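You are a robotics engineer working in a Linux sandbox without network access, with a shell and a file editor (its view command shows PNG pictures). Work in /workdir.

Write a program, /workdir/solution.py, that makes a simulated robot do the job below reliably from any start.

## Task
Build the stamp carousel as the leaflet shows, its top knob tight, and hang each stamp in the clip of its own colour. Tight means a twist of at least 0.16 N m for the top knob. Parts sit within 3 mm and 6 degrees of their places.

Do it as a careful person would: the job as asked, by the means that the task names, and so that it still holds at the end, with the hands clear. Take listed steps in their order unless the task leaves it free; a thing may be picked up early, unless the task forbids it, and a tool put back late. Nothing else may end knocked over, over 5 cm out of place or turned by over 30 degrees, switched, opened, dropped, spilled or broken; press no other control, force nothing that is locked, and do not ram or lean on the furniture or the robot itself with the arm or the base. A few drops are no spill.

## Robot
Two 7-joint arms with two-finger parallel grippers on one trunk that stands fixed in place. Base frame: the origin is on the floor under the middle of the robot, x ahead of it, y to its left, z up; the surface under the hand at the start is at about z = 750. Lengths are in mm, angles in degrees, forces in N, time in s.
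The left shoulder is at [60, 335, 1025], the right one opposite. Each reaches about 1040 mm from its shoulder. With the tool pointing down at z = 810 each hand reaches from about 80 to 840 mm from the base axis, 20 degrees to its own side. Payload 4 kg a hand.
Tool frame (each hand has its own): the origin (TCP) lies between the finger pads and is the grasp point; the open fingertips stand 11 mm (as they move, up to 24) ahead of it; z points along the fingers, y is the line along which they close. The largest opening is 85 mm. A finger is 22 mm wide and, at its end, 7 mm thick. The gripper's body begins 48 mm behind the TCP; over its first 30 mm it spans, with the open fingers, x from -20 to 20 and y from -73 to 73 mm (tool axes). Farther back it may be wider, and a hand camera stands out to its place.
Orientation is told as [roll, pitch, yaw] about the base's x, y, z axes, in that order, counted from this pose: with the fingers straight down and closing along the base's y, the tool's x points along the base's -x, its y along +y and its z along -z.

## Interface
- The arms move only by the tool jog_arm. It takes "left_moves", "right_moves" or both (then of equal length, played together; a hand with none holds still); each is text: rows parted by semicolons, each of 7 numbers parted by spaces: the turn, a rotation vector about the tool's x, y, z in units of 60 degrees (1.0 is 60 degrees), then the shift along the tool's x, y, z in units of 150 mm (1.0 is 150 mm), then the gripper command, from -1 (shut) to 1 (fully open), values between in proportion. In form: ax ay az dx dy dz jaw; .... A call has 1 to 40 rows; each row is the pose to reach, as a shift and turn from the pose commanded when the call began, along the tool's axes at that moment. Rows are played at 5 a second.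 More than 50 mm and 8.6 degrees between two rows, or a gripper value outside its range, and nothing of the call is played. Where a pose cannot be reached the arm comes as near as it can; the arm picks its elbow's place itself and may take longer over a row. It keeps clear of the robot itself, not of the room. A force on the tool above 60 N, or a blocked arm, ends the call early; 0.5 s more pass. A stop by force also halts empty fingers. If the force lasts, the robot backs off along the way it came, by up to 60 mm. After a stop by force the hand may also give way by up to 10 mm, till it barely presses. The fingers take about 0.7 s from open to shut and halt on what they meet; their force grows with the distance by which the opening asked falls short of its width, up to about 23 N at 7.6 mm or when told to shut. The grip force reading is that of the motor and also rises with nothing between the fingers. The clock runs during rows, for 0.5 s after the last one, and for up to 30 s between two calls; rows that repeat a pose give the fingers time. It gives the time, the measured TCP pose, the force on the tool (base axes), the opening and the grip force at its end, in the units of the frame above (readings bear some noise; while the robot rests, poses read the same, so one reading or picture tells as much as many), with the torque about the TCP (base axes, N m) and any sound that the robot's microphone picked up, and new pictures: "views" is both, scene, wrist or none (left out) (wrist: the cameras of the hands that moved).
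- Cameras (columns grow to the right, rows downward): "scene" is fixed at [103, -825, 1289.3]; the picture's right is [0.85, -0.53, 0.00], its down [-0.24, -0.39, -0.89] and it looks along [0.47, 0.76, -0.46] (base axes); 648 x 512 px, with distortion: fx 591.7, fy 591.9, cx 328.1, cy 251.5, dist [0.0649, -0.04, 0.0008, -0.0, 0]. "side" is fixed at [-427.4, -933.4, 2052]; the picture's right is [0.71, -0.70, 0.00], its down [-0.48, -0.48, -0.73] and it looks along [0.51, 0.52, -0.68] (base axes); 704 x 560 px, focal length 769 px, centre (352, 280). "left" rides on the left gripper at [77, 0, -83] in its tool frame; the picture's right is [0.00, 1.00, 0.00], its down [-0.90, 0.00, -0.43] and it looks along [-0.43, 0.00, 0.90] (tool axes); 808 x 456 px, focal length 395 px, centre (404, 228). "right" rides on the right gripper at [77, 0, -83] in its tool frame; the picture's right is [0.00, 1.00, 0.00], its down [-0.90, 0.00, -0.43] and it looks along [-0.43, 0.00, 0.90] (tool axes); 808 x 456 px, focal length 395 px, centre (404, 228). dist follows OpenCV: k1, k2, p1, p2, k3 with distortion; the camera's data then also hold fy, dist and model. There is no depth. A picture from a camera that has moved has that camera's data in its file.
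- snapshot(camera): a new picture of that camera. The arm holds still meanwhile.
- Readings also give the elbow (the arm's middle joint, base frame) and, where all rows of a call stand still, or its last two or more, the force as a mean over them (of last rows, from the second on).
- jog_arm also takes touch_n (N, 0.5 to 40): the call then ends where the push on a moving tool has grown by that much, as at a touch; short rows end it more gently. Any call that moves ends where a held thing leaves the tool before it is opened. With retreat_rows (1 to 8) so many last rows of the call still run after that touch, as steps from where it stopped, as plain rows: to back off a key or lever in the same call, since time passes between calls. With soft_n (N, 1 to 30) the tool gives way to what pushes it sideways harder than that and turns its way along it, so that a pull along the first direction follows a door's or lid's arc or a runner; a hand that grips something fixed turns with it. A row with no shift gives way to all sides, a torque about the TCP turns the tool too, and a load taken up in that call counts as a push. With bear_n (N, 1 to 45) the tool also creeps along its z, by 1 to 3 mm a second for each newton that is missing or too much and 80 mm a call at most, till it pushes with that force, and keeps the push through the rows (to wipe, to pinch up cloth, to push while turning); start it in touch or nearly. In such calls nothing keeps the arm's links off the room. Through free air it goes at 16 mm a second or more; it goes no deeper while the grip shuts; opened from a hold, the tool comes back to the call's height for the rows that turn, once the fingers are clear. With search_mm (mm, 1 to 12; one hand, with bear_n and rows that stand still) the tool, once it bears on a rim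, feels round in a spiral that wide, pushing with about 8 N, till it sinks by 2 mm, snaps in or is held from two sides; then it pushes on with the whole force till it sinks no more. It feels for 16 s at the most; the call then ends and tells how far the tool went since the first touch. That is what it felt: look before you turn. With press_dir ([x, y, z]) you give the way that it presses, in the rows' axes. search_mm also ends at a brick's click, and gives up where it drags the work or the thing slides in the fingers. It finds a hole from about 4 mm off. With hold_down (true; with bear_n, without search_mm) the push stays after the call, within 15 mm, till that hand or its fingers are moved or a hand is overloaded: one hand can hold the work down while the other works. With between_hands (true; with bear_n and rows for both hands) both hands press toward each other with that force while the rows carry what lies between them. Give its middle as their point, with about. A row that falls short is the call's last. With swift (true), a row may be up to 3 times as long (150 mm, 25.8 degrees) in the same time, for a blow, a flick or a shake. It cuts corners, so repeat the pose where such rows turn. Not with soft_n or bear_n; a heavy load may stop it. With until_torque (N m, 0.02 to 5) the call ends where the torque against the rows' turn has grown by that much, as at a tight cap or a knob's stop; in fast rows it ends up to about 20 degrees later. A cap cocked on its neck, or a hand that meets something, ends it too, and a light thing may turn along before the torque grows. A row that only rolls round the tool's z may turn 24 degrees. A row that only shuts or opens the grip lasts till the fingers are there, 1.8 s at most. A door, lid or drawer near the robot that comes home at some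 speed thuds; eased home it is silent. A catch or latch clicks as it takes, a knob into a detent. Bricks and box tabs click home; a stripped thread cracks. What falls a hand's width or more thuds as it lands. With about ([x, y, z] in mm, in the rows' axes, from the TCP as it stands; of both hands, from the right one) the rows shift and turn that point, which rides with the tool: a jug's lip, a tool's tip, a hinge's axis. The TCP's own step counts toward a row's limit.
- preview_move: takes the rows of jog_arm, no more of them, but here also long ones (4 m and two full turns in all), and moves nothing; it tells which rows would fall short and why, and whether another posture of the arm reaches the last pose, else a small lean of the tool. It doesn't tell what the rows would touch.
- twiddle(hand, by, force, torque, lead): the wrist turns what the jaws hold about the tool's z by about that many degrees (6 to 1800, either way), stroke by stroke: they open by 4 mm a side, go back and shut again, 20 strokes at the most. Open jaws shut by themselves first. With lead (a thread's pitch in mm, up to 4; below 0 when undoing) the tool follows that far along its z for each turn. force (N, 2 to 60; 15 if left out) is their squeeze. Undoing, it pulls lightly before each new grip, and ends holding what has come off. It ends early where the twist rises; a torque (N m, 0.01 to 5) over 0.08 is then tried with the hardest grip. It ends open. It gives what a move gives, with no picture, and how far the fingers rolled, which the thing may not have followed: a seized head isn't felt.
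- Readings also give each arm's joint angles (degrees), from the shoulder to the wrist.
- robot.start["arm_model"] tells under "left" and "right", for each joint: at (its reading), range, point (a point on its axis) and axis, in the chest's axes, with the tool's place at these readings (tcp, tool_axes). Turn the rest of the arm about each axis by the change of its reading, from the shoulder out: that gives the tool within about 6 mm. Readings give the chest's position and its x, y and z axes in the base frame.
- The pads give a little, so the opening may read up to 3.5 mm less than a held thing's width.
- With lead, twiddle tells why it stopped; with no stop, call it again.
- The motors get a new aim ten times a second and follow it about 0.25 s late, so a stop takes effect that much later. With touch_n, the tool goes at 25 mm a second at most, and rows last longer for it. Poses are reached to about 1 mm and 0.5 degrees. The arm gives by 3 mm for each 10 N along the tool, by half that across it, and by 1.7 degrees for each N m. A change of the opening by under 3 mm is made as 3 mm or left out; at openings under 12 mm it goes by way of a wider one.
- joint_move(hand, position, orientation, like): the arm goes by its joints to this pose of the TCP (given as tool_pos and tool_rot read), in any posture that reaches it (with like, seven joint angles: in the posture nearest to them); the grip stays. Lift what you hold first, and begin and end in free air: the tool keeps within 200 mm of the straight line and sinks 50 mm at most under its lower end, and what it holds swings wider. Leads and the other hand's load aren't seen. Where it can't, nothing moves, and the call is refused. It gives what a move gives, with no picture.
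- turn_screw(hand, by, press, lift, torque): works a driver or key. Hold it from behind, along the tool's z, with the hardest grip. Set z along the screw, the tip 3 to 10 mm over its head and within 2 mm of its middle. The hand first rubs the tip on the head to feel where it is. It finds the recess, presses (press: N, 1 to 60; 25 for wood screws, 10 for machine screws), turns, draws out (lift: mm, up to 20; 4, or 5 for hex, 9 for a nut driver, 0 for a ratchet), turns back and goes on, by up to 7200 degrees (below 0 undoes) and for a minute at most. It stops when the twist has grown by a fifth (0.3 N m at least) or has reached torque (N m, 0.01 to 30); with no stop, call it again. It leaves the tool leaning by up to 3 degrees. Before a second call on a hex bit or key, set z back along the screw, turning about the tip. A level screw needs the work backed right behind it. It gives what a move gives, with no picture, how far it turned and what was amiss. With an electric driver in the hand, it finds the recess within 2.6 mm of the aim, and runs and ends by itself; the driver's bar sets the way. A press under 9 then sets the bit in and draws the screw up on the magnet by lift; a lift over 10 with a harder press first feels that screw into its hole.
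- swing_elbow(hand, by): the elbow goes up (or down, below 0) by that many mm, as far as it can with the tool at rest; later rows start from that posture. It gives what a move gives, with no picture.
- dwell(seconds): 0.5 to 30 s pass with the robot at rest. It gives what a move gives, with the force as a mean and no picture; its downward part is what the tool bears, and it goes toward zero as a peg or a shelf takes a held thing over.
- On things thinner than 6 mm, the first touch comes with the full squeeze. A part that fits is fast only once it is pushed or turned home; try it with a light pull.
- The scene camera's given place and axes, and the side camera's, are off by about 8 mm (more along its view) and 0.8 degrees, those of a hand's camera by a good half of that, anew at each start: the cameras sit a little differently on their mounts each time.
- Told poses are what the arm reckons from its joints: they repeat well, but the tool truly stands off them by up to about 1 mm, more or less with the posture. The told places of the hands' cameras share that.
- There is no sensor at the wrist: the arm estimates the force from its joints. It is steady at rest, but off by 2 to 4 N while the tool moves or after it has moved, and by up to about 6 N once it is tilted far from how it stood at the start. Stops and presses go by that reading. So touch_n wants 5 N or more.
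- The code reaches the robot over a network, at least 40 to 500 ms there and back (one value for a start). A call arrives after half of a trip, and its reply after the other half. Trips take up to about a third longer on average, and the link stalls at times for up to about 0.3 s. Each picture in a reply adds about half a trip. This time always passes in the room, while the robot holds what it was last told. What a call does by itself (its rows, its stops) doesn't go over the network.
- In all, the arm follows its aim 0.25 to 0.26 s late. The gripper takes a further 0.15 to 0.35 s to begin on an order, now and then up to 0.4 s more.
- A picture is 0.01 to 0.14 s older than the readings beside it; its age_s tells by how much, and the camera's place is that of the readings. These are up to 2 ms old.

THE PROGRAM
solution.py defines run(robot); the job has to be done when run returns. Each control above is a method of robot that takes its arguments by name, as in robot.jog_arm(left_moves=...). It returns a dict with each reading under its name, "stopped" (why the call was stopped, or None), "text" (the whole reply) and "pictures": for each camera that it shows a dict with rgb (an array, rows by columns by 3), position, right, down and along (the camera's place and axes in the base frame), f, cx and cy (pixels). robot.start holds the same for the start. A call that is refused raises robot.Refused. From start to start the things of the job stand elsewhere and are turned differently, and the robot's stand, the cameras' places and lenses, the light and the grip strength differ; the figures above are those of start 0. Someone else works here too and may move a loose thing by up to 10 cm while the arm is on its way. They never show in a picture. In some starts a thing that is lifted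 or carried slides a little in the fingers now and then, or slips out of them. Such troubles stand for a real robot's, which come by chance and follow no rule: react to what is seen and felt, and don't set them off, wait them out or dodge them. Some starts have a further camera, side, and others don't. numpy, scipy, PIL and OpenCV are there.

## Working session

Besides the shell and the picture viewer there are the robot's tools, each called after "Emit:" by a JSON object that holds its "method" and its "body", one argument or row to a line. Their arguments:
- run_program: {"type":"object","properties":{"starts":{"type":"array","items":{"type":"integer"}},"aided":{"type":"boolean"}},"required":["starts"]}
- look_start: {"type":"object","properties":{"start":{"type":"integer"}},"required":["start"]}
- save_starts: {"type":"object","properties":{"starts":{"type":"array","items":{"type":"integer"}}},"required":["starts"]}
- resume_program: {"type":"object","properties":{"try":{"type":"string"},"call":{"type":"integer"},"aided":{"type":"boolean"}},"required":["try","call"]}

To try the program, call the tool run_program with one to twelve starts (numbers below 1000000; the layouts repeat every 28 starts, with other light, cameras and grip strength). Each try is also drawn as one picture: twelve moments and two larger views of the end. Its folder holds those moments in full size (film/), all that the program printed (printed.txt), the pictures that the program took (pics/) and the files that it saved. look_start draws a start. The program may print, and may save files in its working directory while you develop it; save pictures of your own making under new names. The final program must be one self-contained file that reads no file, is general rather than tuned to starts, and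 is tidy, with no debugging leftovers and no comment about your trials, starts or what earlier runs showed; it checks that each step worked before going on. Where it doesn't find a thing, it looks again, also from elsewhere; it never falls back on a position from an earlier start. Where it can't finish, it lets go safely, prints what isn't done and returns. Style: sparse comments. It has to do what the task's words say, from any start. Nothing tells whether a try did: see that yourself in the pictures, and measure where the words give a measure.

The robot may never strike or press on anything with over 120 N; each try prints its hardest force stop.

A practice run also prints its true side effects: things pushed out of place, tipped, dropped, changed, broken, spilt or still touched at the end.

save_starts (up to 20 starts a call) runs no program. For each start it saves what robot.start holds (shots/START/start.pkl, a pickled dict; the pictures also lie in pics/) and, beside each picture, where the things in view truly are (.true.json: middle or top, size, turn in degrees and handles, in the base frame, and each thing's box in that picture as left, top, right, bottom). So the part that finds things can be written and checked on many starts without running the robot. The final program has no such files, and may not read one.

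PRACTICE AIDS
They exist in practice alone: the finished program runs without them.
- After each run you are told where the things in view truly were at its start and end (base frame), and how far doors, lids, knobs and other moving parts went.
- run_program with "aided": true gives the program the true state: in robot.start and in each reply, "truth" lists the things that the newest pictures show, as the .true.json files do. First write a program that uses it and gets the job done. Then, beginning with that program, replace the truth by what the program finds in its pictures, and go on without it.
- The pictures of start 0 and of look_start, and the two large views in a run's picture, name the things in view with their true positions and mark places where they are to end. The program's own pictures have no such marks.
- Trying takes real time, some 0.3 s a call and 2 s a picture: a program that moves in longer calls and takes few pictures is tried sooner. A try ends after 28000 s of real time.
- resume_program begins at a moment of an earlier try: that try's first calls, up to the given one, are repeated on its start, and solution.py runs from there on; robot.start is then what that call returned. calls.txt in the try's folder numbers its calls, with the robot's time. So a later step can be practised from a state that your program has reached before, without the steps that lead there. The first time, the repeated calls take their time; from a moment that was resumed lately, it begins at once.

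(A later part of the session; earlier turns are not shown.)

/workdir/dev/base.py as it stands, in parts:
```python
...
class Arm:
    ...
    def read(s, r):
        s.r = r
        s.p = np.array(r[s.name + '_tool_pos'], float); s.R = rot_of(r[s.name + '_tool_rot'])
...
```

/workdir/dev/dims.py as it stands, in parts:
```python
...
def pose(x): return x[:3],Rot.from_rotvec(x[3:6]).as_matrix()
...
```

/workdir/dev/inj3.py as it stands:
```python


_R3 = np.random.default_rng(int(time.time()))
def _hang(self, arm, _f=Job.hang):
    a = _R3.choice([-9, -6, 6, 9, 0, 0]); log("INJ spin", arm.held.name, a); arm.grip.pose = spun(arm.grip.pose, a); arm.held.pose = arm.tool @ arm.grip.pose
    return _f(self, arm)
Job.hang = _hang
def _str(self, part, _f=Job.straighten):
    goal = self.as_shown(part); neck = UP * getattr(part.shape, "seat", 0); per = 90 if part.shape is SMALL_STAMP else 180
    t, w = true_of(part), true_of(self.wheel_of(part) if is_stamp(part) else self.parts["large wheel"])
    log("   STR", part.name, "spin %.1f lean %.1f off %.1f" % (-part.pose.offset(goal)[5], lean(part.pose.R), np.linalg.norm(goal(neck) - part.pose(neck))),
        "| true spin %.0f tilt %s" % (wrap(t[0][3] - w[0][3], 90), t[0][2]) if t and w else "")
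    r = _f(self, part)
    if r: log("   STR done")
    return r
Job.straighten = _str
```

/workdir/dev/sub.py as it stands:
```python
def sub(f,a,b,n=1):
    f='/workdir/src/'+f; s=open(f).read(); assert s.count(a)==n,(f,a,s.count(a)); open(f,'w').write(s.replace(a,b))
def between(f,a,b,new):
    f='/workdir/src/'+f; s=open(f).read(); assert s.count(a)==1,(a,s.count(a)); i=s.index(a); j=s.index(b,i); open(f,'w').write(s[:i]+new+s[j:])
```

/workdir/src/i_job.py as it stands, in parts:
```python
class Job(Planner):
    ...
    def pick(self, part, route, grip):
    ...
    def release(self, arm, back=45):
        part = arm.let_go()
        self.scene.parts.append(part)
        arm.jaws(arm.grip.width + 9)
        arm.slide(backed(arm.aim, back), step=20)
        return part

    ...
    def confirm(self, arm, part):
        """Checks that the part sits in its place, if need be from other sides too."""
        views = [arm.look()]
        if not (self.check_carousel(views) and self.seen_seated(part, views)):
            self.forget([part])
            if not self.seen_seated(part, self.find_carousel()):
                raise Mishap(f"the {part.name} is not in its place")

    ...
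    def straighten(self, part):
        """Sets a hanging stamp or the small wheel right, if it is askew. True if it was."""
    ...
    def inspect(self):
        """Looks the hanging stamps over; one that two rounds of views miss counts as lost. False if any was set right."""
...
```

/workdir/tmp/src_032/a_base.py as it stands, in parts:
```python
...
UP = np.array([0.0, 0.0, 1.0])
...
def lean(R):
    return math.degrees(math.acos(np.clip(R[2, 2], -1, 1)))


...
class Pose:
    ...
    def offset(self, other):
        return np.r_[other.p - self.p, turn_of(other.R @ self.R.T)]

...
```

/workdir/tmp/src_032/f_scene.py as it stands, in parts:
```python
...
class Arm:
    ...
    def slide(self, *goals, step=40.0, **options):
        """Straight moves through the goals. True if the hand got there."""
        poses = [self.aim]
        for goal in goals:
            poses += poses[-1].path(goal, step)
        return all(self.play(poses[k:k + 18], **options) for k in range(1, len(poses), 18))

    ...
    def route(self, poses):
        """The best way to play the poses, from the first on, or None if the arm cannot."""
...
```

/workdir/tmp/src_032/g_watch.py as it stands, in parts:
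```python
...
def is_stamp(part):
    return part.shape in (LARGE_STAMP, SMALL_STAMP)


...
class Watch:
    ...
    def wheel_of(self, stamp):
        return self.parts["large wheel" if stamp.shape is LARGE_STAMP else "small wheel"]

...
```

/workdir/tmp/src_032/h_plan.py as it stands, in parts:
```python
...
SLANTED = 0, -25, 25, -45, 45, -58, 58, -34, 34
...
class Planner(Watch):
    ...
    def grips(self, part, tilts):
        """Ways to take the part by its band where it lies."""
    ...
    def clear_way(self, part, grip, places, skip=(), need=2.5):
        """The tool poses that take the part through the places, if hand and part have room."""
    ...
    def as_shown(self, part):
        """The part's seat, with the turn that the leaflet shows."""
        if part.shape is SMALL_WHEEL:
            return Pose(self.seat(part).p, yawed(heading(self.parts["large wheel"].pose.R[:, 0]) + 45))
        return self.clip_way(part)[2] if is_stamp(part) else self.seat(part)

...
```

```bash
cd /workdir; cat dev/t_spin.py; cat dev/lib.py; ls runs | tail -12; for s in 70 72 74 78; do echo == $s; grep -h "STR\|INJ" runs/033*$s*/log.txt runs/033/*$s*/log.txt 2>/dev/null| cut -c1-110 | grep -v "red\|yellow\|green\|blue"; done
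```

```text
exec(open('/workdir/dev/lib.py').read())
def load(d,nums,cam,w=85.):
    V=[]
    for n in nums:
        f=glob.glob(f'runs/{d}/pics/{n:03d}_*.png')[0][:-4]; c=json.load(open(f+'.json')); c['rgb']=np.array(Image.open(f+'.png').convert('RGB')); v=View(c,cam,w); v.n=n; V.append(v)
    return V
def scene_from(line):
    s,f,s1,L,ls,s2,S,ss,k=[np.array(x.split(),float) for x in line.split('|')]
    K={p.name:p for p in kit()}; foot=Part('foot',FOOT,(),Pose([*f,750]))
    for n,z in STACK.items(): K[n].pose=Pose([*f,750+z]); K[n].mounted=True
    K['large wheel'].pose=Pose(K['large wheel'].pose.p,yawed(L[3])); K['small wheel'].pose=Pose(K['small wheel'].pose.p,yawed(S[3]))
    for cols,st in (LARGE_COLOURS,ls),(SMALL_COLOURS,ss):
        for c,p in zip(cols,st.reshape(4,4)):
            q=K[c+' stamp']; q.pose=Pose(p[:3]-q.shape.centre,yawed(p[3])); q.mounted=True
    W=Watch.__new__(Watch); W.scene=Scene(); W.scene.parts=[foot]+list(K.values()); W.parts=K; W.foot=foot; W.arms=[]
    return W
if __name__=='__main__':
    W=scene_from('236|476 -1|476 -1 794|476 -2 828 -114|450 -60 814 -26 535 -28 814 67 502 57 814 159 418 24 814 -111|476 -2 863|476 -1 897 -68|492 -39 887 -158 513 14 887 23 461 36 887 23 438 -17 887 -68|476 -1 921')
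    cam=Camera(); V=load('032_start236',[420,422,424],cam); calibrate_on_pads(V); balance_colours(V)
    fit([Prior(p,[.5,.5,.5,.3,.3,.5]) for p in W.scene.parts],V,WIDE_FIT,W.scene.parts,calibrate=True); print(cam.error)
    W.check_carousel(V); ims=[]
    for c in SMALL_COLOURS+LARGE_COLOURS:
        p=W.parts[c+' stamp']; P=p.pose; per=90 if c in SMALL_COLOURS else 180; y0=heading(W.seat(p).R[:,0]); out=[]
        for a in -6,-3,0,3,6:
            p.pose=spun(P,a); W.seen_seated(p,V); out.append('%.1f(%.2f,l%.1f)'%(wrap(heading(p.pose.R[:,0])-y0,per),agreement(p,V,W.scene.parts),lean(p.pose.R)))
        print(c,'%.1f'%wrap(heading(P.R[:,0])-y0,per),out); p.pose=P; W.seen_seated(p,V)
        if c in SMALL_COLOURS: ims+=[crop(v,[p],300) for v in V]
    sheet(ims,6)
import pickle,time,glob,json,sys,os,re
os.chdir('/workdir')
for _f in sorted(glob.glob('src/[a-y]_*.py')): exec(compile(open(_f).read(),_f,'exec'))
np.set_printoptions(precision=2,suppress=True,linewidth=170)
def survey_dir(s): return sorted(glob.glob(f'runs/00[67]_start{s}'))[-1]
LAY=[0,3,7,10,11,13,17,19,20,21,23,26]
def load_views(s):
    L=pickle.load(open(survey_dir(s)+'/log.pkl','rb')); C={'left':Camera(),'right':Camera()}
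    V=[View(c,C[h],w) for h,c,w in L]
    for v,(h,c,w) in zip(V,L): v.hand=h
    return V,C
def truth_of(s):
    T={}
    for f in glob.glob(f'shots/{s}/pics/*.true.json'):
        for t in json.load(open(f))['things']:
            if 'centre' in t: T[(t['name'],tuple(t['centre']))]=t
    return list(T.values())
def crop(v,parts,size=200,half=None,at=None,gamma=.7):
    U=[v.pixels(p.pose(outline(p,v)[0])) for p in parts]; U=np.vstack(U) if U else np.zeros((0,2))
    c=v.pixels(parts[0].centre if at is None else at)
    if half is None: half=parts[0].shape.radius*1.15
    h=half*v.focal/max(v.eye.local(parts[0].centre if at is None else at)[2],30); s=size/2/h
    A=np.array([[s,0,size/2-c[0]*s],[0,s,size/2-c[1]*s]])
    im=cv2.warpAffine((255*(v.rgb/255.)**gamma).astype(np.uint8),A,(size,size),flags=cv2.INTER_CUBIC)
    for u in U@A[:,:2].T+A[:,2]:
        if (u>=0).all() and (u<size-1).all(): im[int(u[1]+.5):int(u[1]+.5)+1+(size>250),int(u[0]+.5):int(u[0]+.5)+1+(size>250)]=(0,255,0)
    return im[...,::-1].copy()
def sheet(ims,n,path='tmp/a.png'):
    ims=list(ims); ims+=[ims[0]*0]*(-len(ims)%n); cv2.imwrite(path,np.vstack([np.hstack(ims[i:i+n]) for i in range(0,len(ims),n)]))
def match(p,T):
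    key={'knob':'knob','first sleeve':'sleeve','second sleeve':'sleeve','large wheel':'large clip','small wheel':'small clip','foot':'foot','board':'board'}.get(p.name,p.name.split()[0]+' hand')
    c=[t for t in T if key in t['name']]
    if not c: return None
    return min(c,key=lambda t:np.linalg.norm(p.centre-t['centre']))
def load_found(s,views=False):
    L,cal=pickle.load(open(f'tmp/found{s}.pkl','rb')); K={p.name:p for p in kit()}; P=[];B=[]
    for n,p,R in L:
        if n=='board': B.append(Part(n,PLANK,(),Pose(p,R)))
        elif n=='foot': P.append(Part(n,FOOT,(),Pose(p,R)))
        else: P.append(K[n].at(Pose(p,R)))
    if not views: return P,B
    V,C=load_views(s)
    for h in C: C[h].error,C[h].grey=cal[h]
    for v in V: v.remount()
    return P,B,V
from PIL import Image
class Run:
    def __init__(s,d):
        s.d='runs/'+d if os.path.isdir('runs/'+d) else sorted(glob.glob(f'runs/{d}*'))[-1]; s.L={l['n']:l for l in pickle.load(open(s.d+'/looks.pkl','rb'))}
        s.F=dict(zip(s.L,[f[:-4] for f in sorted(glob.glob(s.d+'/pics/*.png'),key=lambda f:int(os.path.basename(f).split('_')[0])) if '/000_' not in f]))
    def view(s,n):
        l=s.L[n]; f=s.F[n]; c=json.load(open(f+'.json')); c['rgb']=np.array(Image.open(f+'.png').convert('RGB'))
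        cam=Camera(); cam.error,cam.grey=l['err'],l['grey']; v=View(c,cam,l['w']); v.n=n; return v
    def parts(s,n):
        K={p.name:p for p in kit()+[Part('foot',FOOT)]}; l=s.L[n]; out={}
        for k,(p,R,m,there) in l['parts'].items():
            K[k].pose=Pose(p,R); K[k].mounted=m
            if there: out[k]=K[k]
        return out
    def held(s,n,v):
        h=s.L[n]['held']
        if h: return {p.name:p for p in kit()+[Part('foot',FOOT)]}[h[0]].at(v.tool@Pose(h[1],h[2]))
def job_at(run,n,lay=None):
    """A dry job in the state of that look."""
    lay=int(run.d.split('start')[-1])%28 if lay is None else lay
    rb=Fake(lay); job=Job(rb); rb.bind(job); l=run.L[n]
    job.scene.set_boards([Part('board',PLANK,(),Pose(p,R)) for p,R in l['boards']]); job.scene.parts=[]
    for k,(p,R,m,there) in l['parts'].items():
        part=job.foot if k=='foot' else job.parts[k]; part.pose,part.mounted=Pose(p,R),m
        if there: job.scene.add(part)
    job.site=job.foot.pose.p
    return job
031_start61
031_start62
031_start64
031_start80
032_start146
032_start176
032_start205
032_start236
033_start70
033_start72
033_start74
033_start78
== 70
   STR done
   STR done
   STR done
   STR small wheel spin 0.1 lean 0.3 off 0.5 | true spin -45 tilt 0
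INJ spin pink stamp 6
INJ spin orange stamp 0
INJ spin purple stamp -6
INJ spin teal stamp 0
   STR pink stamp spin -11.2 lean 0.4 off 0.4 | true spin -12 tilt 0
   STR done
   STR orange stamp spin 1.0 lean 1.7 off 0.4 | true spin 1 tilt 1
   STR purple stamp spin 9.9 lean 0.8 off 0.4 | true spin 11 tilt 0
   STR done
   STR teal stamp spin 0.4 lean 1.2 off 0.2 | true spin -1 tilt 1
   STR done
   STR done
   STR orange stamp spin 2.5 lean 1.7 off 0.4 | true spin 2 tilt 2
   STR teal stamp spin -0.5 lean 1.5 off 0.3 | true spin 0 tilt 1
   STR pink stamp spin 4.0 lean 2.5 off 0.7 | true spin 2 tilt 4
   STR done
   STR purple stamp spin 2.1 lean 1.6 off 1.0 | true spin 3 tilt 7
   STR orange stamp spin 3.5 lean 1.8 off 0.4 | true spin 3 tilt 2
   STR teal stamp spin -0.9 lean 1.9 off 0.4 | true spin 0 tilt 2
   STR purple stamp spin 2.0 lean 4.4 off 0.8 | true spin 3 tilt 7
   STR done
   STR pink stamp spin -5.1 lean 3.0 off 0.6 | true spin -6 tilt 3
   STR done
   STR orange stamp spin 3.5 lean 1.9 off 0.5 | true spin 4 tilt 2
   STR teal stamp spin 0.1 lean 3.5 off 0.6 | true spin 0 tilt 3
   STR purple stamp spin 2.3 lean 6.6 off 1.1 | true spin 3 tilt 6
   STR done
   STR pink stamp spin -0.9 lean 0.7 off 0.5 | true spin -2 tilt 1
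== 72
   STR done
   STR done
   STR done
   STR done
   STR small wheel spin 1.9 lean 0.3 off 1.1 | true spin -43 tilt 0
INJ spin purple stamp 9
INJ spin orange stamp 9
INJ spin pink stamp -9
INJ spin teal stamp 9
   STR purple stamp spin -8.9 lean 2.7 off 0.5 | true spin -8 tilt 3
   STR done
   STR orange stamp spin -11.0 lean 0.3 off 0.3 | true spin -12 tilt 0
   STR done
   STR pink stamp spin 9.3 lean 2.3 off 0.5 | true spin 11 tilt 0
   STR done
   STR teal stamp spin -9.8 lean 0.7 off 0.3 | true spin -11 tilt 0
   STR done
   STR purple stamp spin 0.2 lean 1.4 off 0.5 | true spin 0 tilt 1
   STR orange stamp spin -2.4 lean 0.4 off 0.3 | true spin -2 tilt 1
   STR pink stamp spin 3.6 lean 0.8 off 0.4 | true spin 3 tilt 1
   STR teal stamp spin -0.9 lean 3.0 off 0.6 | true spin -1 tilt 3
== 74
   STR done
   STR done
   STR done
   STR done
   STR small wheel spin 0.1 lean 0.1 off 0.8 | true spin -45 tilt 0
INJ spin teal stamp 9
INJ spin purple stamp 9
INJ spin pink stamp -9
INJ spin orange stamp 9
   STR done
   STR teal stamp spin -9.5 lean 3.7 off 0.5 | true spin -10 tilt 2
   STR done
   STR purple stamp spin -11.2 lean 2.6 off 0.5 | true spin -11 tilt 1
   STR done
   STR pink stamp spin 10.9 lean 2.2 off 0.5 | true spin 11 tilt 2
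   STR done
   STR orange stamp spin -9.0 lean 0.5 off 0.1 | true spin -11 tilt 0
   STR done
   STR done
   STR teal stamp spin 0.2 lean 1.4 off 0.4 | true spin 0 tilt 1
   STR purple stamp spin 2.9 lean 3.2 off 0.6 | true spin 3 tilt 3
   STR pink stamp spin -0.3 lean 3.6 off 0.6 | true spin -1 tilt 3
   STR orange stamp spin -2.4 lean 2.0 off 0.3 | true spin -3 tilt 2
   STR teal stamp spin -0.1 lean 1.9 off 0.7 | true spin 0 tilt 1
   STR purple stamp spin 2.6 lean 3.0 off 0.6 | true spin 3 tilt 3
   STR pink stamp spin -0.4 lean 3.4 off 0.5 | true spin -1 tilt 3
   STR orange stamp spin -1.7 lean 2.4 off 0.4 | true spin -3 tilt 2
== 78
   STR done
   STR done
   STR done
   STR done
   STR small wheel spin -2.0 lean 0.1 off 0.9 | true spin 43 tilt 0
INJ spin teal stamp 9
INJ spin pink stamp 9
INJ spin orange stamp -9
INJ spin purple stamp 9
   STR done
   STR teal stamp spin -11.0 lean 2.1 off 0.1 | true spin -11 tilt 0
   STR done
   STR pink stamp spin -11.0 lean 0.5 off 0.2 | true spin -11 tilt 0
   STR done
   STR orange stamp spin 10.7 lean 0.7 off 0.3 | true spin 11 tilt 0
   STR done
   STR purple stamp spin -10.2 lean 3.0 off 0.5 | true spin -11 tilt 0
   STR done
   STR teal stamp spin -4.0 lean 3.2 off 0.7 | true spin -4 tilt 3
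   STR done
   STR pink stamp spin -0.4 lean 1.9 off 0.3 | true spin -1 tilt 1
   STR orange stamp spin 1.0 lean 3.6 off 0.7 | true spin 2 tilt 3
   STR purple stamp spin -0.3 lean 6.2 off 1.1 | true spin 0 tilt 4
   STR done
   STR pink stamp spin -1.3 lean 1.4 off 0.4 | true spin -1 tilt 1
   STR orange stamp spin 1.6 lean 3.2 off 0.8 | true spin 2 tilt 3
   STR teal stamp spin -0.4 lean 1.0 off 0.3 | true spin 0 tilt 1
   STR purple stamp spin -0.0 lean 3.0 off 0.7 | true spin 1 tilt 5
```

```bash
cd /workdir; cat > tmp/e.py <<'EOF'
exec(open('dev/sub.py').read())
between('i_job.py','    def straighten(self, part):','    def inspect(self):','''    def straighten(self, part):
        """Sets a hanging stamp or the small wheel right, if it is askew. True if it was."""
        goal, hangs = self.as_shown(part), is_stamp(part)
        neck = UP * (part.shape.seat if hangs else 0)
        shift = goal(neck) - part.pose(neck)
        astray = hangs and np.linalg.norm(shift) > 2.7
        crooked = astray or hangs and lean(part.pose.R) > 4.5 or abs(part.pose.offset(goal)[5]) > 3 + hangs

        def way():
            # The arms' reckonings differ a little, so the way starts from where the picking hand sees the part.
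            end = Pose(part.pose(neck) - neck + astray * shift, goal.R)
            return [pose + UP * (4 if hangs else 1) for pose in (part.pose, end)] + [end]

        def onward(arm, _, grip):
            tools = self.clear_way(part, grip, way(), [self.wheel_of(part)] if hangs else self.scene.parts, 1)
            return tools and arm.route(tools)

        plan = crooked and part.mounted and self.plan(part, self.grips(part, SLANTED[:5 if hangs else 1]), onward)
        if plan:
            arm = self.pick(part, *plan[1:])
            arm.slide(*map(arm.grip.tool, way()), step=5, touch_n=8)
            self.release(arm, 45 if hangs else 70)
            self.confirm(arm, part)
        return bool(plan)

''')
EOF
python tmp/e.py; dev/build.sh dev/dbg.py dev/inj3.py; export OMP_NUM_THREADS=1 OPENBLAS_NUM_THREADS=1; timeout 550 python dev/dry.py 0 2>&1 | tail -5
```

```text
0 24s calls 318 [591. -54.] [475.  -0.] [] | footf/r t0 c0, firss/r t0 c0, largw/l L5 t0 c0, blues/l t0 c0, red s/l t0 c0, yells/l t0 c0, secos/l t0 c2, grees/l L92 t-115 c0, grees/l L90 t45 c0, grees/l t0 c0, secos/l t0 c0, smalw/r t0 c0, knobk/r L180 t-125 c0, knobk/r L90 t58 c0, knobk/r t0 c0, orans/r t0 c0, purps/r t0 c0, teals/r t0 c1, pinks/r L92 t58 c0, pinks/r t0 c0
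```

Emit:
{"method": "run_program", "body": {
  "starts": [70,78,236,74],
  "aided": true
}}

```text
start 70: the program ran to its end; ended at 1192 s after 509 calls; force stops 0; side effects: none; picture: runs/034_start70/film.png
truly, at the start (base frame, mm): carousel foot middle [599.0, -104.0, 834.0], turned 144.0 degrees; spindle sleeve middle [384.0, 67.0, 784.0], turned 126.0 degrees; large clip wheel middle [598.0, 233.0, 766.0], turned -170.0 degrees; red handled stamp middle [458.0, 80.0, 788.0], turned 78.0 degrees; yellow handled stamp middle [471.0, 194.0, 788.0], turned -95.0 degrees; green handled stamp middle [627.0, 7.0, 762.0], turned -172.0 degrees; blue handled stamp middle [354.0, 295.0, 762.0], turned -172.0 degrees; spindle sleeve middle [516.0, -367.0, 784.0], turned 34.0 degrees; small clip wheel middle [643.0, -412.0, 766.0], turned 96.0 degrees; pink handled stamp middle [558.0, -283.0, 783.0], turned 138.0 degrees; orange handled stamp middle [351.0, -451.0, 775.0], turned -42.0 degrees; teal handled stamp middle [429.0, -351.0, 783.0], turned 6.0 degrees; purple handled stamp middle [427.0, -408.0, 783.0], turned -2.0 degrees; top knob middle [390.0, -244.0, 772.0], turned 52.0 degrees; large stamp board middle [512.0, 150.0, 754.0], turned -89.0 degrees; small stamp board middle [509.0, -345.0, 754.0], turned -89.0 degrees
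truly, at the end (base frame, mm): carousel foot middle [416.0, -62.0, 834.0], turned 146.0 degrees; spindle sleeve middle [416.0, -62.0, 794.0], turned -91.0 degrees; large clip wheel middle [416.0, -62.0, 828.0], turned 158.0 degrees; red handled stamp middle [356.0, -38.0, 814.0], turned -110.0 degrees; yellow handled stamp middle [391.0, -121.0, 814.0], turned -22.0 degrees; green handled stamp middle [475.0, -86.0, 814.0], turned 67.0 degrees; blue handled stamp middle [440.0, -3.0, 814.0], turned 158.0 degrees; spindle sleeve middle [415.0, -62.0, 863.0], turned 169.0 degrees; small clip wheel middle [415.0, -62.0, 897.0], turned -157.0 degrees; pink handled stamp middle [378.0, -78.0, 887.0], turned 113.0 degrees; orange handled stamp middle [431.0, -99.0, 887.0], turned 115.0 degrees; teal handled stamp middle [452.0, -47.0, 887.0], turned 25.0 degrees; purple handled stamp middle [399.0, -25.0, 887.0], turned 23.0 degrees; top knob middle [416.0, -62.0, 921.0], turned -125.0 degrees; small stamp board middle [509.0, -345.0, 754.0], turned -89.0 degrees; large stamp board middle [512.0, 150.0, 754.0], turned -89.0 degrees
The carousel is built and all stamps hang.

start 78: the program ran to its end; ended at 1405 s after 596 calls; force stops 0; side effects: none; picture: runs/034_start78/film.png
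truly, at the start (base frame, mm): carousel foot middle [483.0, 0.0, 834.0], turned -91.0 degrees; spindle sleeve middle [446.0, 122.0, 784.0], turned 161.0 degrees; large clip wheel middle [535.0, 338.0, 766.0], turned -16.0 degrees; red handled stamp middle [411.0, 180.0, 788.0], turned -105.0 degrees; yellow handled stamp middle [341.0, 367.0, 762.0], turned 29.0 degrees; green handled stamp middle [336.0, 196.0, 788.0], turned -93.0 degrees; blue handled stamp middle [642.0, 164.0, 762.0], turned 65.0 degrees; spindle sleeve middle [394.0, -401.0, 784.0], turned -28.0 degrees; small clip wheel middle [598.0, -300.0, 765.0], turned 78.0 degrees; pink handled stamp middle [396.0, -227.0, 783.0], turned 98.0 degrees; orange handled stamp middle [330.0, -412.0, 783.0], turned -76.0 degrees; teal handled stamp middle [456.0, -191.0, 775.0], turned -123.0 degrees; purple handled stamp middle [284.0, -263.0, 762.0], turned -11.0 degrees; top knob middle [344.0, -204.0, 764.0], turned 44.0 degrees; small stamp board middle [451.0, -330.0, 754.0], turned -91.0 degrees; large stamp board middle [459.0, 222.0, 754.0], turned -85.0 degrees
truly, at the end (base frame, mm): carousel foot middle [484.0, 0.0, 834.0], turned -89.0 degrees; spindle sleeve middle [484.0, 0.0, 794.0], turned -66.0 degrees; large clip wheel middle [484.0, 0.0, 828.0], turned -157.0 degrees; red handled stamp middle [425.0, -25.0, 814.0], turned -69.0 degrees; yellow handled stamp middle [509.0, -58.0, 814.0], turned 19.0 degrees; green handled stamp middle [543.0, 26.0, 814.0], turned 112.0 degrees; blue handled stamp middle [459.0, 59.0, 814.0], turned -159.0 degrees; spindle sleeve middle [484.0, 0.0, 863.0], turned 113.0 degrees; small clip wheel middle [484.0, 0.0, 897.0], turned -112.0 degrees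; pink handled stamp middle [469.0, -37.0, 887.0], turned -21.0 degrees; orange handled stamp middle [521.0, -15.0, 887.0], turned -21.0 degrees; teal handled stamp middle [499.0, 38.0, 887.0], turned 67.0 degrees; purple handled stamp middle [446.0, 15.0, 887.0], turned 158.0 degrees; top knob middle [484.0, 0.0, 921.0], turned -125.0 degrees; small stamp board middle [451.0, -330.0, 754.0], turned -91.0 degrees; large stamp board middle [459.0, 222.0, 754.0], turned -85.0 degrees
the blue stamp slipped out of the fingers
the purple stamp could not be taken
The carousel is built and all stamps hang.

start 236: the program ran to its end; ended at 1005 s after 460 calls; force stops 0; side effects: none; picture: runs/034_start236/film.png
truly, at the start (base frame, mm): carousel foot middle [566.0, -39.0, 834.0], turned 6.0 degrees; spindle sleeve middle [603.0, 143.0, 776.0], turned -28.0 degrees; large clip wheel middle [689.0, 383.0, 766.0], turned -117.0 degrees; red handled stamp middle [409.0, 174.0, 763.0], turned 136.0 degrees; yellow handled stamp middle [521.0, 390.0, 785.0], turned -54.0 degrees; green handled stamp middle [559.0, 198.0, 788.0], turned -71.0 degrees; blue handled stamp middle [511.0, 140.0, 784.0], turned -120.0 degrees; spindle sleeve middle [695.0, -217.0, 776.0], turned 111.0 degrees; small clip wheel middle [654.0, -308.0, 766.0], turned -82.0 degrees; pink handled stamp middle [506.0, -228.0, 783.0], turned -77.0 degrees; orange handled stamp middle [564.0, -280.0, 783.0], turned 13.0 degrees; teal handled stamp middle [452.0, -347.0, 783.0], turned 13.0 degrees; purple handled stamp middle [709.0, -159.0, 775.0], turned 159.0 degrees; top knob middle [470.0, -299.0, 772.0], turned 31.0 degrees; large stamp board middle [571.0, 275.0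, 754.0], turned -84.0 degrees; small stamp board middle [522.0, -261.0, 754.0], turned -92.0 degrees
truly, at the end (base frame, mm): carousel foot middle [477.0, 0.0, 834.0], turned 1.0 degrees; spindle sleeve middle [476.0, 1.0, 794.0], turned -121.0 degrees; large clip wheel middle [477.0, 0.0, 828.0], turned -113.0 degrees; red handled stamp middle [451.0, -59.0, 814.0], turned -25.0 degrees; yellow handled stamp middle [535.0, -26.0, 814.0], turned 69.0 degrees; green handled stamp middle [502.0, 59.0, 814.0], turned 157.0 degrees; blue handled stamp middle [418.0, 25.0, 814.0], turned -112.0 degrees; spindle sleeve middle [477.0, 0.0, 863.0], turned 166.0 degrees; small clip wheel middle [477.0, 0.0, 897.0], turned -67.0 degrees; pink handled stamp middle [493.0, -37.0, 887.0], turned 113.0 degrees; orange handled stamp middle [514.0, 16.0, 887.0], turned 23.0 degrees; teal handled stamp middle [461.0, 37.0, 887.0], turned 113.0 degrees; purple handled stamp middle [440.0, -16.0, 887.0], turned -66.0 degrees; top knob middle [477.0, 0.0, 921.0], turned 76.0 degrees; small stamp board middle [522.0, -261.0, 754.0], turned -92.0 degrees; large stamp board middle [571.0, 275.0, 754.0], turned -84.0 degrees
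the yellow stamp did not enter its clip
The carousel is built and all stamps hang.

start 74: the program ran to its end; ended at 1384 s after 563 calls; force stops 0; side effects: none; picture: runs/034_start74/film.png
truly, at the start (base frame, mm): carousel foot middle [495.0, -40.0, 834.0], turned -4.0 degrees; spindle sleeve middle [530.0, 92.0, 776.0], turned -51.0 degrees; large clip wheel middle [553.0, 329.0, 766.0], turned -118.0 degrees; red handled stamp middle [273.0, 319.0, 784.0], turned 16.0 degrees; yellow handled stamp middle [320.0, 261.0, 788.0], turned 170.0 degrees; green handled stamp middle [243.0, 171.0, 762.0], turned -115.0 degrees; blue handled stamp middle [426.0, 93.0, 780.0], turned -170.0 degrees; spindle sleeve middle [370.0, -296.0, 784.0], turned -49.0 degrees; small clip wheel middle [556.0, -360.0, 766.0], turned -174.0 degrees; pink handled stamp middle [412.0, -297.0, 783.0], turned -102.0 degrees; orange handled stamp middle [275.0, -233.0, 762.0], turned -104.0 degrees; teal handled stamp middle [339.0, -372.0, 783.0], turned -84.0 degrees; purple handled stamp middle [479.0, -208.0, 783.0], turned 42.0 degrees; top knob middle [309.0, -290.0, 772.0], turned -16.0 degrees; large stamp board middle [426.0, 233.0, 754.0], turned -90.0 degrees; small stamp board middle [441.0, -300.0, 754.0], turned -97.0 degrees
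truly, at the end (base frame, mm): carousel foot middle [496.0, -40.0, 834.0], turned -4.0 degrees; spindle sleeve middle [496.0, -40.0, 794.0], turned 175.0 degrees; large clip wheel middle [495.0, -40.0, 828.0], turned -71.0 degrees; red handled stamp middle [516.0, -101.0, 814.0], turned 18.0 degrees; yellow handled stamp middle [556.0, -20.0, 814.0], turned 109.0 degrees; green handled stamp middle [475.0, 20.0, 814.0], turned -160.0 degrees; blue handled stamp middle [435.0, -61.0, 814.0], turned -72.0 degrees; spindle sleeve middle [496.0, -41.0, 863.0], turned -89.0 degrees; small clip wheel middle [496.0, -40.0, 897.0], turned -27.0 degrees; pink handled stamp middle [532.0, -58.0, 887.0], turned 153.0 degrees; orange handled stamp middle [514.0, -4.0, 887.0], turned 153.0 degrees; teal handled stamp middle [460.0, -22.0, 887.0], turned 153.0 degrees; purple handled stamp middle [478.0, -76.0, 887.0], turned -117.0 degrees; top knob middle [496.0, -40.0, 921.0], turned -142.0 degrees; small stamp board middle [441.0, -300.0, 754.0], turned -97.0 degrees; large stamp board middle [426.0, 233.0, 754.0], turned -90.0 degrees
the large wheel cannot be made out in the fingers
the large wheel cannot be made out in the fingers
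the green stamp is no longer where it was
the way for the teal stamp has changed
The carousel is built and all stamps hang.
```

```bash
cd /workdir; for s in 70 78 236 74; do echo == $s; grep -h "STR\|INJ" runs/034_start$s/log.txt | cut -c1-110 ; done
```

```text
== 70
INJ spin yellow stamp 9
INJ spin red stamp 6
INJ spin green stamp 0
INJ spin blue stamp -6
   STR yellow stamp spin -9.6 lean 3.1 off 0.7 | true spin -9 tilt 3
   STR done
   STR red stamp spin -8.3 lean 3.0 off 0.9 | true spin -9 tilt 2
   STR done
   STR green stamp spin -0.4 lean 2.8 off 0.5 | true spin 0 tilt 2
   STR blue stamp spin 5.8 lean 0.9 off 0.2 | true spin 6 tilt 1
   STR done
   STR green stamp spin -0.4 lean 1.9 off 0.5 | true spin 0 tilt 2
   STR yellow stamp spin -0.2 lean 0.4 off 0.5 | true spin 0 tilt 0
   STR red stamp spin -0.2 lean 0.4 off 0.7 | true spin 0 tilt 1
   STR blue stamp spin -0.4 lean 1.9 off 0.4 | true spin 0 tilt 2
   STR small wheel spin 0.0 lean 0.4 off 0.6 | true spin -45 tilt 0
INJ spin pink stamp 0
INJ spin orange stamp 0
INJ spin purple stamp -6
INJ spin teal stamp 9
   STR green stamp spin -0.6 lean 0.2 off 0.2 | true spin 0 tilt 0
   STR yellow stamp spin -0.1 lean 0.8 off 0.3 | true spin 1 tilt 0
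   STR red stamp spin 0.3 lean 0.3 off 0.5 | true spin 1 tilt 0
   STR blue stamp spin 0.2 lean 0.4 off 0.4 | true spin 0 tilt 0
   STR pink stamp spin -1.7 lean 4.7 off 1.1 | true spin -1 tilt 4
   STR done
   STR orange stamp spin 1.2 lean 1.2 off 0.2 | true spin 2 tilt 1
   STR purple stamp spin 7.5 lean 0.5 off 0.3 | true spin 8 tilt 1
   STR done
   STR teal stamp spin -11.3 lean 0.7 off 0.2 | true spin -11 tilt 1
   STR done
   STR green stamp spin -0.9 lean 0.2 off 1.5 | true spin 0 tilt 0
   STR yellow stamp spin 0.5 lean 0.6 off 0.7 | true spin 1 tilt 0
   STR red stamp spin 0.2 lean 0.5 off 3.3 | true spin 1 tilt 0
   STR done
   STR blue stamp spin 0.2 lean 2.1 off 1.6 | true spin 0 tilt 0
   STR orange stamp spin 1.9 lean 1.1 off 0.3 | true spin 2 tilt 1
   STR pink stamp spin -0.3 lean 3.0 off 0.8 | true spin 0 tilt 3
   STR purple stamp spin -0.0 lean 1.2 off 0.7 | true spin 0 tilt 1
   STR teal stamp spin 1.2 lean 1.9 off 0.2 | true spin 2 tilt 2
   STR green stamp spin -0.7 lean 0.3 off 0.3 | true spin -1 tilt 0
   STR yellow stamp spin 0.0 lean 0.6 off 0.3 | true spin 0 tilt 0
   STR blue stamp spin 0.1 lean 0.4 off 0.8 | true spin 0 tilt 0
   STR orange stamp spin 1.9 lean 1.2 off 0.4 | true spin 2 tilt 1
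   STR pink stamp spin -0.5 lean 3.3 off 0.9 | true spin 0 tilt 3
   STR purple stamp spin -0.3 lean 1.2 off 0.6 | true spin 0 tilt 1
   STR teal stamp spin 1.1 lean 1.6 off 0.2 | true spin 2 tilt 2
   STR red stamp spin 2.7 lean 0.9 off 0.4 | true spin 2 tilt 1
== 78
INJ spin green stamp 0
INJ spin red stamp 6
INJ spin yellow stamp 6
INJ spin blue stamp 9
   STR green stamp spin -1.0 lean 4.5 off 0.8 | true spin -1 tilt 4
   STR done
   STR red stamp spin -6.6 lean 3.6 off 0.5 | true spin -7 tilt 3
   STR done
   STR yellow stamp spin -7.0 lean 1.2 off 0.3 | true spin -8 tilt 1
   STR done
   STR blue stamp spin -9.2 lean 1.7 off 0.2 | true spin -10 tilt 1
   STR done
   STR green stamp spin -0.1 lean 2.3 off 0.6 | true spin 0 tilt 2
   STR red stamp spin -0.5 lean 1.0 off 0.2 | true spin -1 tilt 1
   STR yellow stamp spin -1.3 lean 1.1 off 0.2 | true spin -2 tilt 1
   STR blue stamp spin -0.7 lean 0.2 off 0.2 | true spin -1 tilt 0
   STR small wheel spin -7.3 lean 0.1 off 0.9 | true spin 37 tilt 0
   STR done
   STR small wheel spin -0.2 lean 0.2 off 1.2 | true spin 44 tilt 0
INJ spin pink stamp 0
INJ spin teal stamp 9
INJ spin orange stamp 0
INJ spin purple stamp 0
   STR green stamp spin -1.1 lean 0.6 off 0.7 | true spin -1 tilt 1
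   STR red stamp spin -1.9 lean 0.2 off 0.2 | true spin -2 tilt 0
   STR yellow stamp spin -3.2 lean 0.3 off 0.3 | true spin -4 tilt 0
   STR blue stamp spin -2.1 lean 0.6 off 0.8 | true spin -2 tilt 0
   STR pink stamp spin 0.6 lean 2.2 off 0.5 | true spin 0 tilt 2
   STR teal stamp spin -9.7 lean 0.8 off 0.2 | true spin -10 tilt 1
   STR done
   STR orange stamp spin 0.5 lean 1.6 off 0.4 | true spin 1 tilt 1
   STR purple stamp spin -0.1 lean 1.8 off 0.5 | true spin 0 tilt 2
   STR green stamp spin -1.2 lean 0.7 off 0.3 | true spin -1 tilt 1
   STR red stamp spin -1.9 lean 0.2 off 0.2 | true spin -2 tilt 0
   STR yellow stamp spin -4.0 lean 0.3 off 0.2 | true spin -4 tilt 0
   STR blue stamp spin -1.7 lean 0.5 off 0.7 | true spin -2 tilt 0
   STR pink stamp spin 0.9 lean 2.3 off 0.4 | true spin 1 tilt 2
   STR orange stamp spin 0.3 lean 0.7 off 0.4 | true spin 1 tilt 1
   STR purple stamp spin -0.2 lean 2.1 off 0.5 | true spin 0 tilt 2
   STR teal stamp spin -1.3 lean 1.0 off 0.3 | true spin -1 tilt 1
== 236
INJ spin green stamp -6
INJ spin blue stamp -9
INJ spin yellow stamp -9
INJ spin yellow stamp 0
INJ spin red stamp 0
   STR green stamp spin 8.5 lean 3.0 off 0.4 | true spin 8 tilt 3
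   STR done
   STR blue stamp spin 10.6 lean 1.5 off 0.4 | true spin 10 tilt 2
   STR done
   STR yellow stamp spin 1.0 lean 2.2 off 0.3 | true spin 0 tilt 2
   STR red stamp spin -0.4 lean 0.8 off 0.5 | true spin -1 tilt 1
   STR yellow stamp spin 0.5 lean 1.5 off 0.3 | true spin 0 tilt 2
   STR red stamp spin -0.9 lean 1.0 off 0.4 | true spin -1 tilt 1
   STR green stamp spin 0.0 lean 0.7 off 0.3 | true spin 0 tilt 0
   STR blue stamp spin 0.5 lean 0.9 off 0.6 | true spin 0 tilt 1
   STR small wheel spin 1.0 lean 0.2 off 1.0 | true spin -44 tilt 0
INJ spin purple stamp 6
INJ spin pink stamp 9
INJ spin teal stamp 0
INJ spin orange stamp 6
   STR yellow stamp spin 1.9 lean 0.9 off 0.1 | true spin 2 tilt 0
   STR red stamp spin -1.9 lean 0.9 off 0.9 | true spin -2 tilt 0
   STR green stamp spin 0.1 lean 0.6 off 0.5 | true spin 0 tilt 0
   STR blue stamp spin -2.4 lean 1.5 off 0.6 | true spin 1 tilt 0
   STR purple stamp spin -10.3 lean 1.0 off 0.4 | true spin -10 tilt 1
   STR done
   STR pink stamp spin -10.9 lean 0.5 off 0.4 | true spin -11 tilt 0
   STR done
   STR teal stamp spin -0.2 lean 1.5 off 0.2 | true spin 0 tilt 1
   STR orange stamp spin -8.0 lean 1.1 off 0.3 | true spin -8 tilt 1
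   STR done
   STR yellow stamp spin 1.8 lean 0.4 off 0.2 | true spin 2 tilt 0
   STR red stamp spin -1.7 lean 0.8 off 0.3 | true spin -2 tilt 0
   STR green stamp spin 0.3 lean 0.3 off 0.2 | true spin 0 tilt 0
   STR blue stamp spin 1.1 lean 0.0 off 0.6 | true spin 1 tilt 0
   STR teal stamp spin -0.7 lean 0.9 off 0.1 | true spin 0 tilt 1
   STR purple stamp spin -0.0 lean 1.6 off 0.3 | true spin 1 tilt 1
   STR pink stamp spin -0.1 lean 1.7 off 0.4 | true spin 0 tilt 1
   STR orange stamp spin -1.3 lean 2.5 off 0.6 | true spin 0 tilt 2
== 74
INJ spin yellow stamp 0
INJ spin blue stamp 9
INJ spin red stamp 9
INJ spin green stamp -9
   STR yellow stamp spin -0.5 lean 3.0 off 0.5 | true spin 0 tilt 2
   STR blue stamp spin -9.8 lean 1.7 off 0.1 | true spin -9 tilt 1
   STR done
   STR red stamp spin -10.9 lean 1.8 off 0.2 | true spin -11 tilt 1
   STR done
   STR green stamp spin 9.7 lean 0.8 off 0.3 | true spin 10 tilt 1
   STR done
   STR yellow stamp spin -0.2 lean 2.1 off 0.4 | true spin 0 tilt 2
   STR blue stamp spin -0.8 lean 0.4 off 0.3 | true spin -1 tilt 0
   STR red stamp spin -0.4 lean 2.1 off 0.3 | true spin 0 tilt 2
   STR green stamp spin 0.6 lean 0.5 off 0.5 | true spin 0 tilt 0
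   STR small wheel spin 0.2 lean 0.1 off 0.9 | true spin -45 tilt 0
INJ spin teal stamp -9
INJ spin purple stamp 0
INJ spin pink stamp 6
INJ spin orange stamp 0
   STR yellow stamp spin -0.5 lean 0.6 off 0.7 | true spin 0 tilt 0
   STR blue stamp spin -1.0 lean 0.3 off 0.9 | true spin -1 tilt 0
   STR red stamp spin -0.2 lean 1.0 off 0.3 | true spin -1 tilt 0
   STR green stamp spin 1.2 lean 0.2 off 0.1 | true spin 1 tilt 0
   STR teal stamp spin 9.9 lean 2.1 off 0.3 | true spin 10 tilt 2
   STR done
   STR purple stamp spin 0.7 lean 1.5 off 0.6 | true spin 0 tilt 1
   STR pink stamp spin -10.0 lean 1.9 off 0.6 | true spin -10 tilt 1
   STR done
   STR orange stamp spin -0.1 lean 4.4 off 0.7 | true spin 0 tilt 3
   STR yellow stamp spin -0.3 lean 0.9 off 0.2 | true spin 0 tilt 0
   STR blue stamp spin -0.7 lean 0.3 off 0.3 | true spin -1 tilt 0
   STR red stamp spin -0.6 lean 1.0 off 0.3 | true spin -1 tilt 0
   STR green stamp spin 0.9 lean 0.1 off 0.7 | true spin 1 tilt 0
   STR purple stamp spin 0.5 lean 1.3 off 0.5 | true spin 0 tilt 1
   STR orange stamp spin 0.4 lean 3.6 off 0.5 | true spin 0 tilt 3
   STR teal stamp spin -0.8 lean 0.8 off 0.2 | true spin 0 tilt 0
   STR pink stamp spin 0.4 lean 1.2 off 0.6 | true spin 0 tilt 0
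```

```bash
cd /workdir; grep -n "large wheel\|!!" runs/034_start74/log.txt | head -30 | cut -c1-170; echo; grep -n -B12 -A8 "!! " runs/034_start78/log.txt | grep -A8 -B12 "could not be taken" | cut -c1-170
```

```text
15:    found large wheel [552.9 327.2 765.9] lean 0 yaw -118 0.81 label 0.00 [(25, [553.0, 329.0, 766.0], 0, -118.0)]
59:== pick large wheel left lean 0 tilt 0 cam -28  [553.3 327.3 766.5]
70:    hold large wheel True 0.80 [0.1 0.  0.3] [ 0.1 -0.1  0.1] label 0.00
74:    hold large wheel False 0.31 [-0.6 -0.  -0. ] [ 0.  -0.1  0.6] label 0.00
75:!! approach: the large wheel cannot be made out in the fingers
78:    hold large wheel False 0.30 [ 0.   0.1 -0. ] [-0.   0.1  0. ] label 0.00
79:!! approach: the large wheel cannot be made out in the fingers
84:    hold large wheel False 0.29 [-0.   0.1 -0. ] [ 0.3 -0.   0.1] label 0.00
96:    found large wheel [505.5 239.1 765.5] lean 0 yaw -97 0.82 label 0.00 [(82, [505.0, 240.0, 766.0], 0, -97.0)]
97:== pick large wheel left lean 0 tilt 0 cam -157  [505.5 239.1 766.6]
107:    hold large wheel True 0.75 [-0.2  0.   0. ] [-0.1 -0.1 -0.2] label 0.00
111:    hold large wheel True 0.75 [ 0. -0.  0.] [-0.  0. -0.] label 0.00
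114:    hold large wheel True 0.75 [-0. -0.  0.] [ 0. -0. -0.] label 0.00
122:    seated large wheel True 0.76 [495.  -41.4 818.4] lean 0.2 yaw -72.1
262:!! pick: the green stamp is no longer where it was
499:!! approach: the way for the teal stamp has changed

622-    hold purple stamp True 0.70 [ 0.1 -0.   0.2] [-0.7  0.2 -0.1] label 0.00
623-#500 1217 r jog_ [ 505.4 -273.   797. ] miss [-0.  -0.2  0.5] 0.1 F[ 0  0 -1] w23.2 
624-#501 1219 r jog_ to6 [ 505.4 -273.   788. ] miss [ 0.1 -0.3  0.5] 0.1 F[-1 -1  2] w23.2 
625-#502 1220 r jog_ [ 505.4 -273.   788. ] miss [-0.  -0.2  0.2] 0.2 F[ 0 -1  0] w31.6 
626-#503 1222 r jog_ [ 503.7 -292.   828.7] miss [-0.4 -0.7  0.4] 0.3 F[-1  2 -2] w31.6 
627-== make_room cpu 95 wall 1960
628-== pick purple stamp right lean 91 tilt 58 cam 87  [ 504.5 -285.   769.9]
629-#505 1224 r jog_ [ 503.7 -292.   867.4] miss [-0.1 -0.   0.7] 0.3 F[-1  0 -1] w31.6 
630-#506 1229 r join [ 507.3 -238.6  867. ] miss [ 0.   0.1 -0.2] 0.3 F[1 0 0] w31.6 
631-#508 1231 r jog_ [ 507.3 -238.6  825.1] miss [-0.3 -0.1  0.5] 0.3 F[2 0 2] w34.8 
632-#509 1232 r jog_ [ 507.3 -238.6  825.1] miss [-0.4 -0.5 -0. ] 0.3 F[2 0 2] w34.8 
633-#511 1233 r jog_ [ 507.3 -238.6  825.1] miss [-0.5 -0.5 -0. ] 0.3 F[2 0 2] w34.8 
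634:!! pick: the purple stamp could not be taken
635-== hunt cpu 96 wall 1977
636-#512 1235 r jog_ [ 507.3 -238.6  867. ] miss [-0.3  0.4 -0.5] 0.3 F[2 0 0] w34.8 
637-#513 1242 r join [ 486.9 -281.5  982. ] miss [-0.5 -0.2  0.2] 0.2 F[0 0 0] w34.8 
638-#514 1244 r jog_ [ 486.9 -281.5  982. ] miss [-0.4 -0.2  0.1] 0.2 F[0 0 0] w85.3 
639-#516 1249 r join [ 505.  -267.1  982. ] miss [ 0.6 -0.   0.1] 0.2 F[0 0 0] w85.3 
640-#518 1256 r join [ 521.3 -291.6  982. ] miss [ 0.1 -0.  -0.7] 0.2 F[0 0 0] w85.3 
641-    foot True 0.72 [484.1   2.1 750.2] [0.4 1.  0.3] | l 0.70 yaw -156.8 lean 0.2 | s 0.00 yaw -112.5 lean 1.7
642-    found purple stamp [ 504.9 -285.   769.6] lean 92 yaw 177 0.80 label 0.00 [(518, [505.0, -286.0, 770.0], 92, -93.0)]
```

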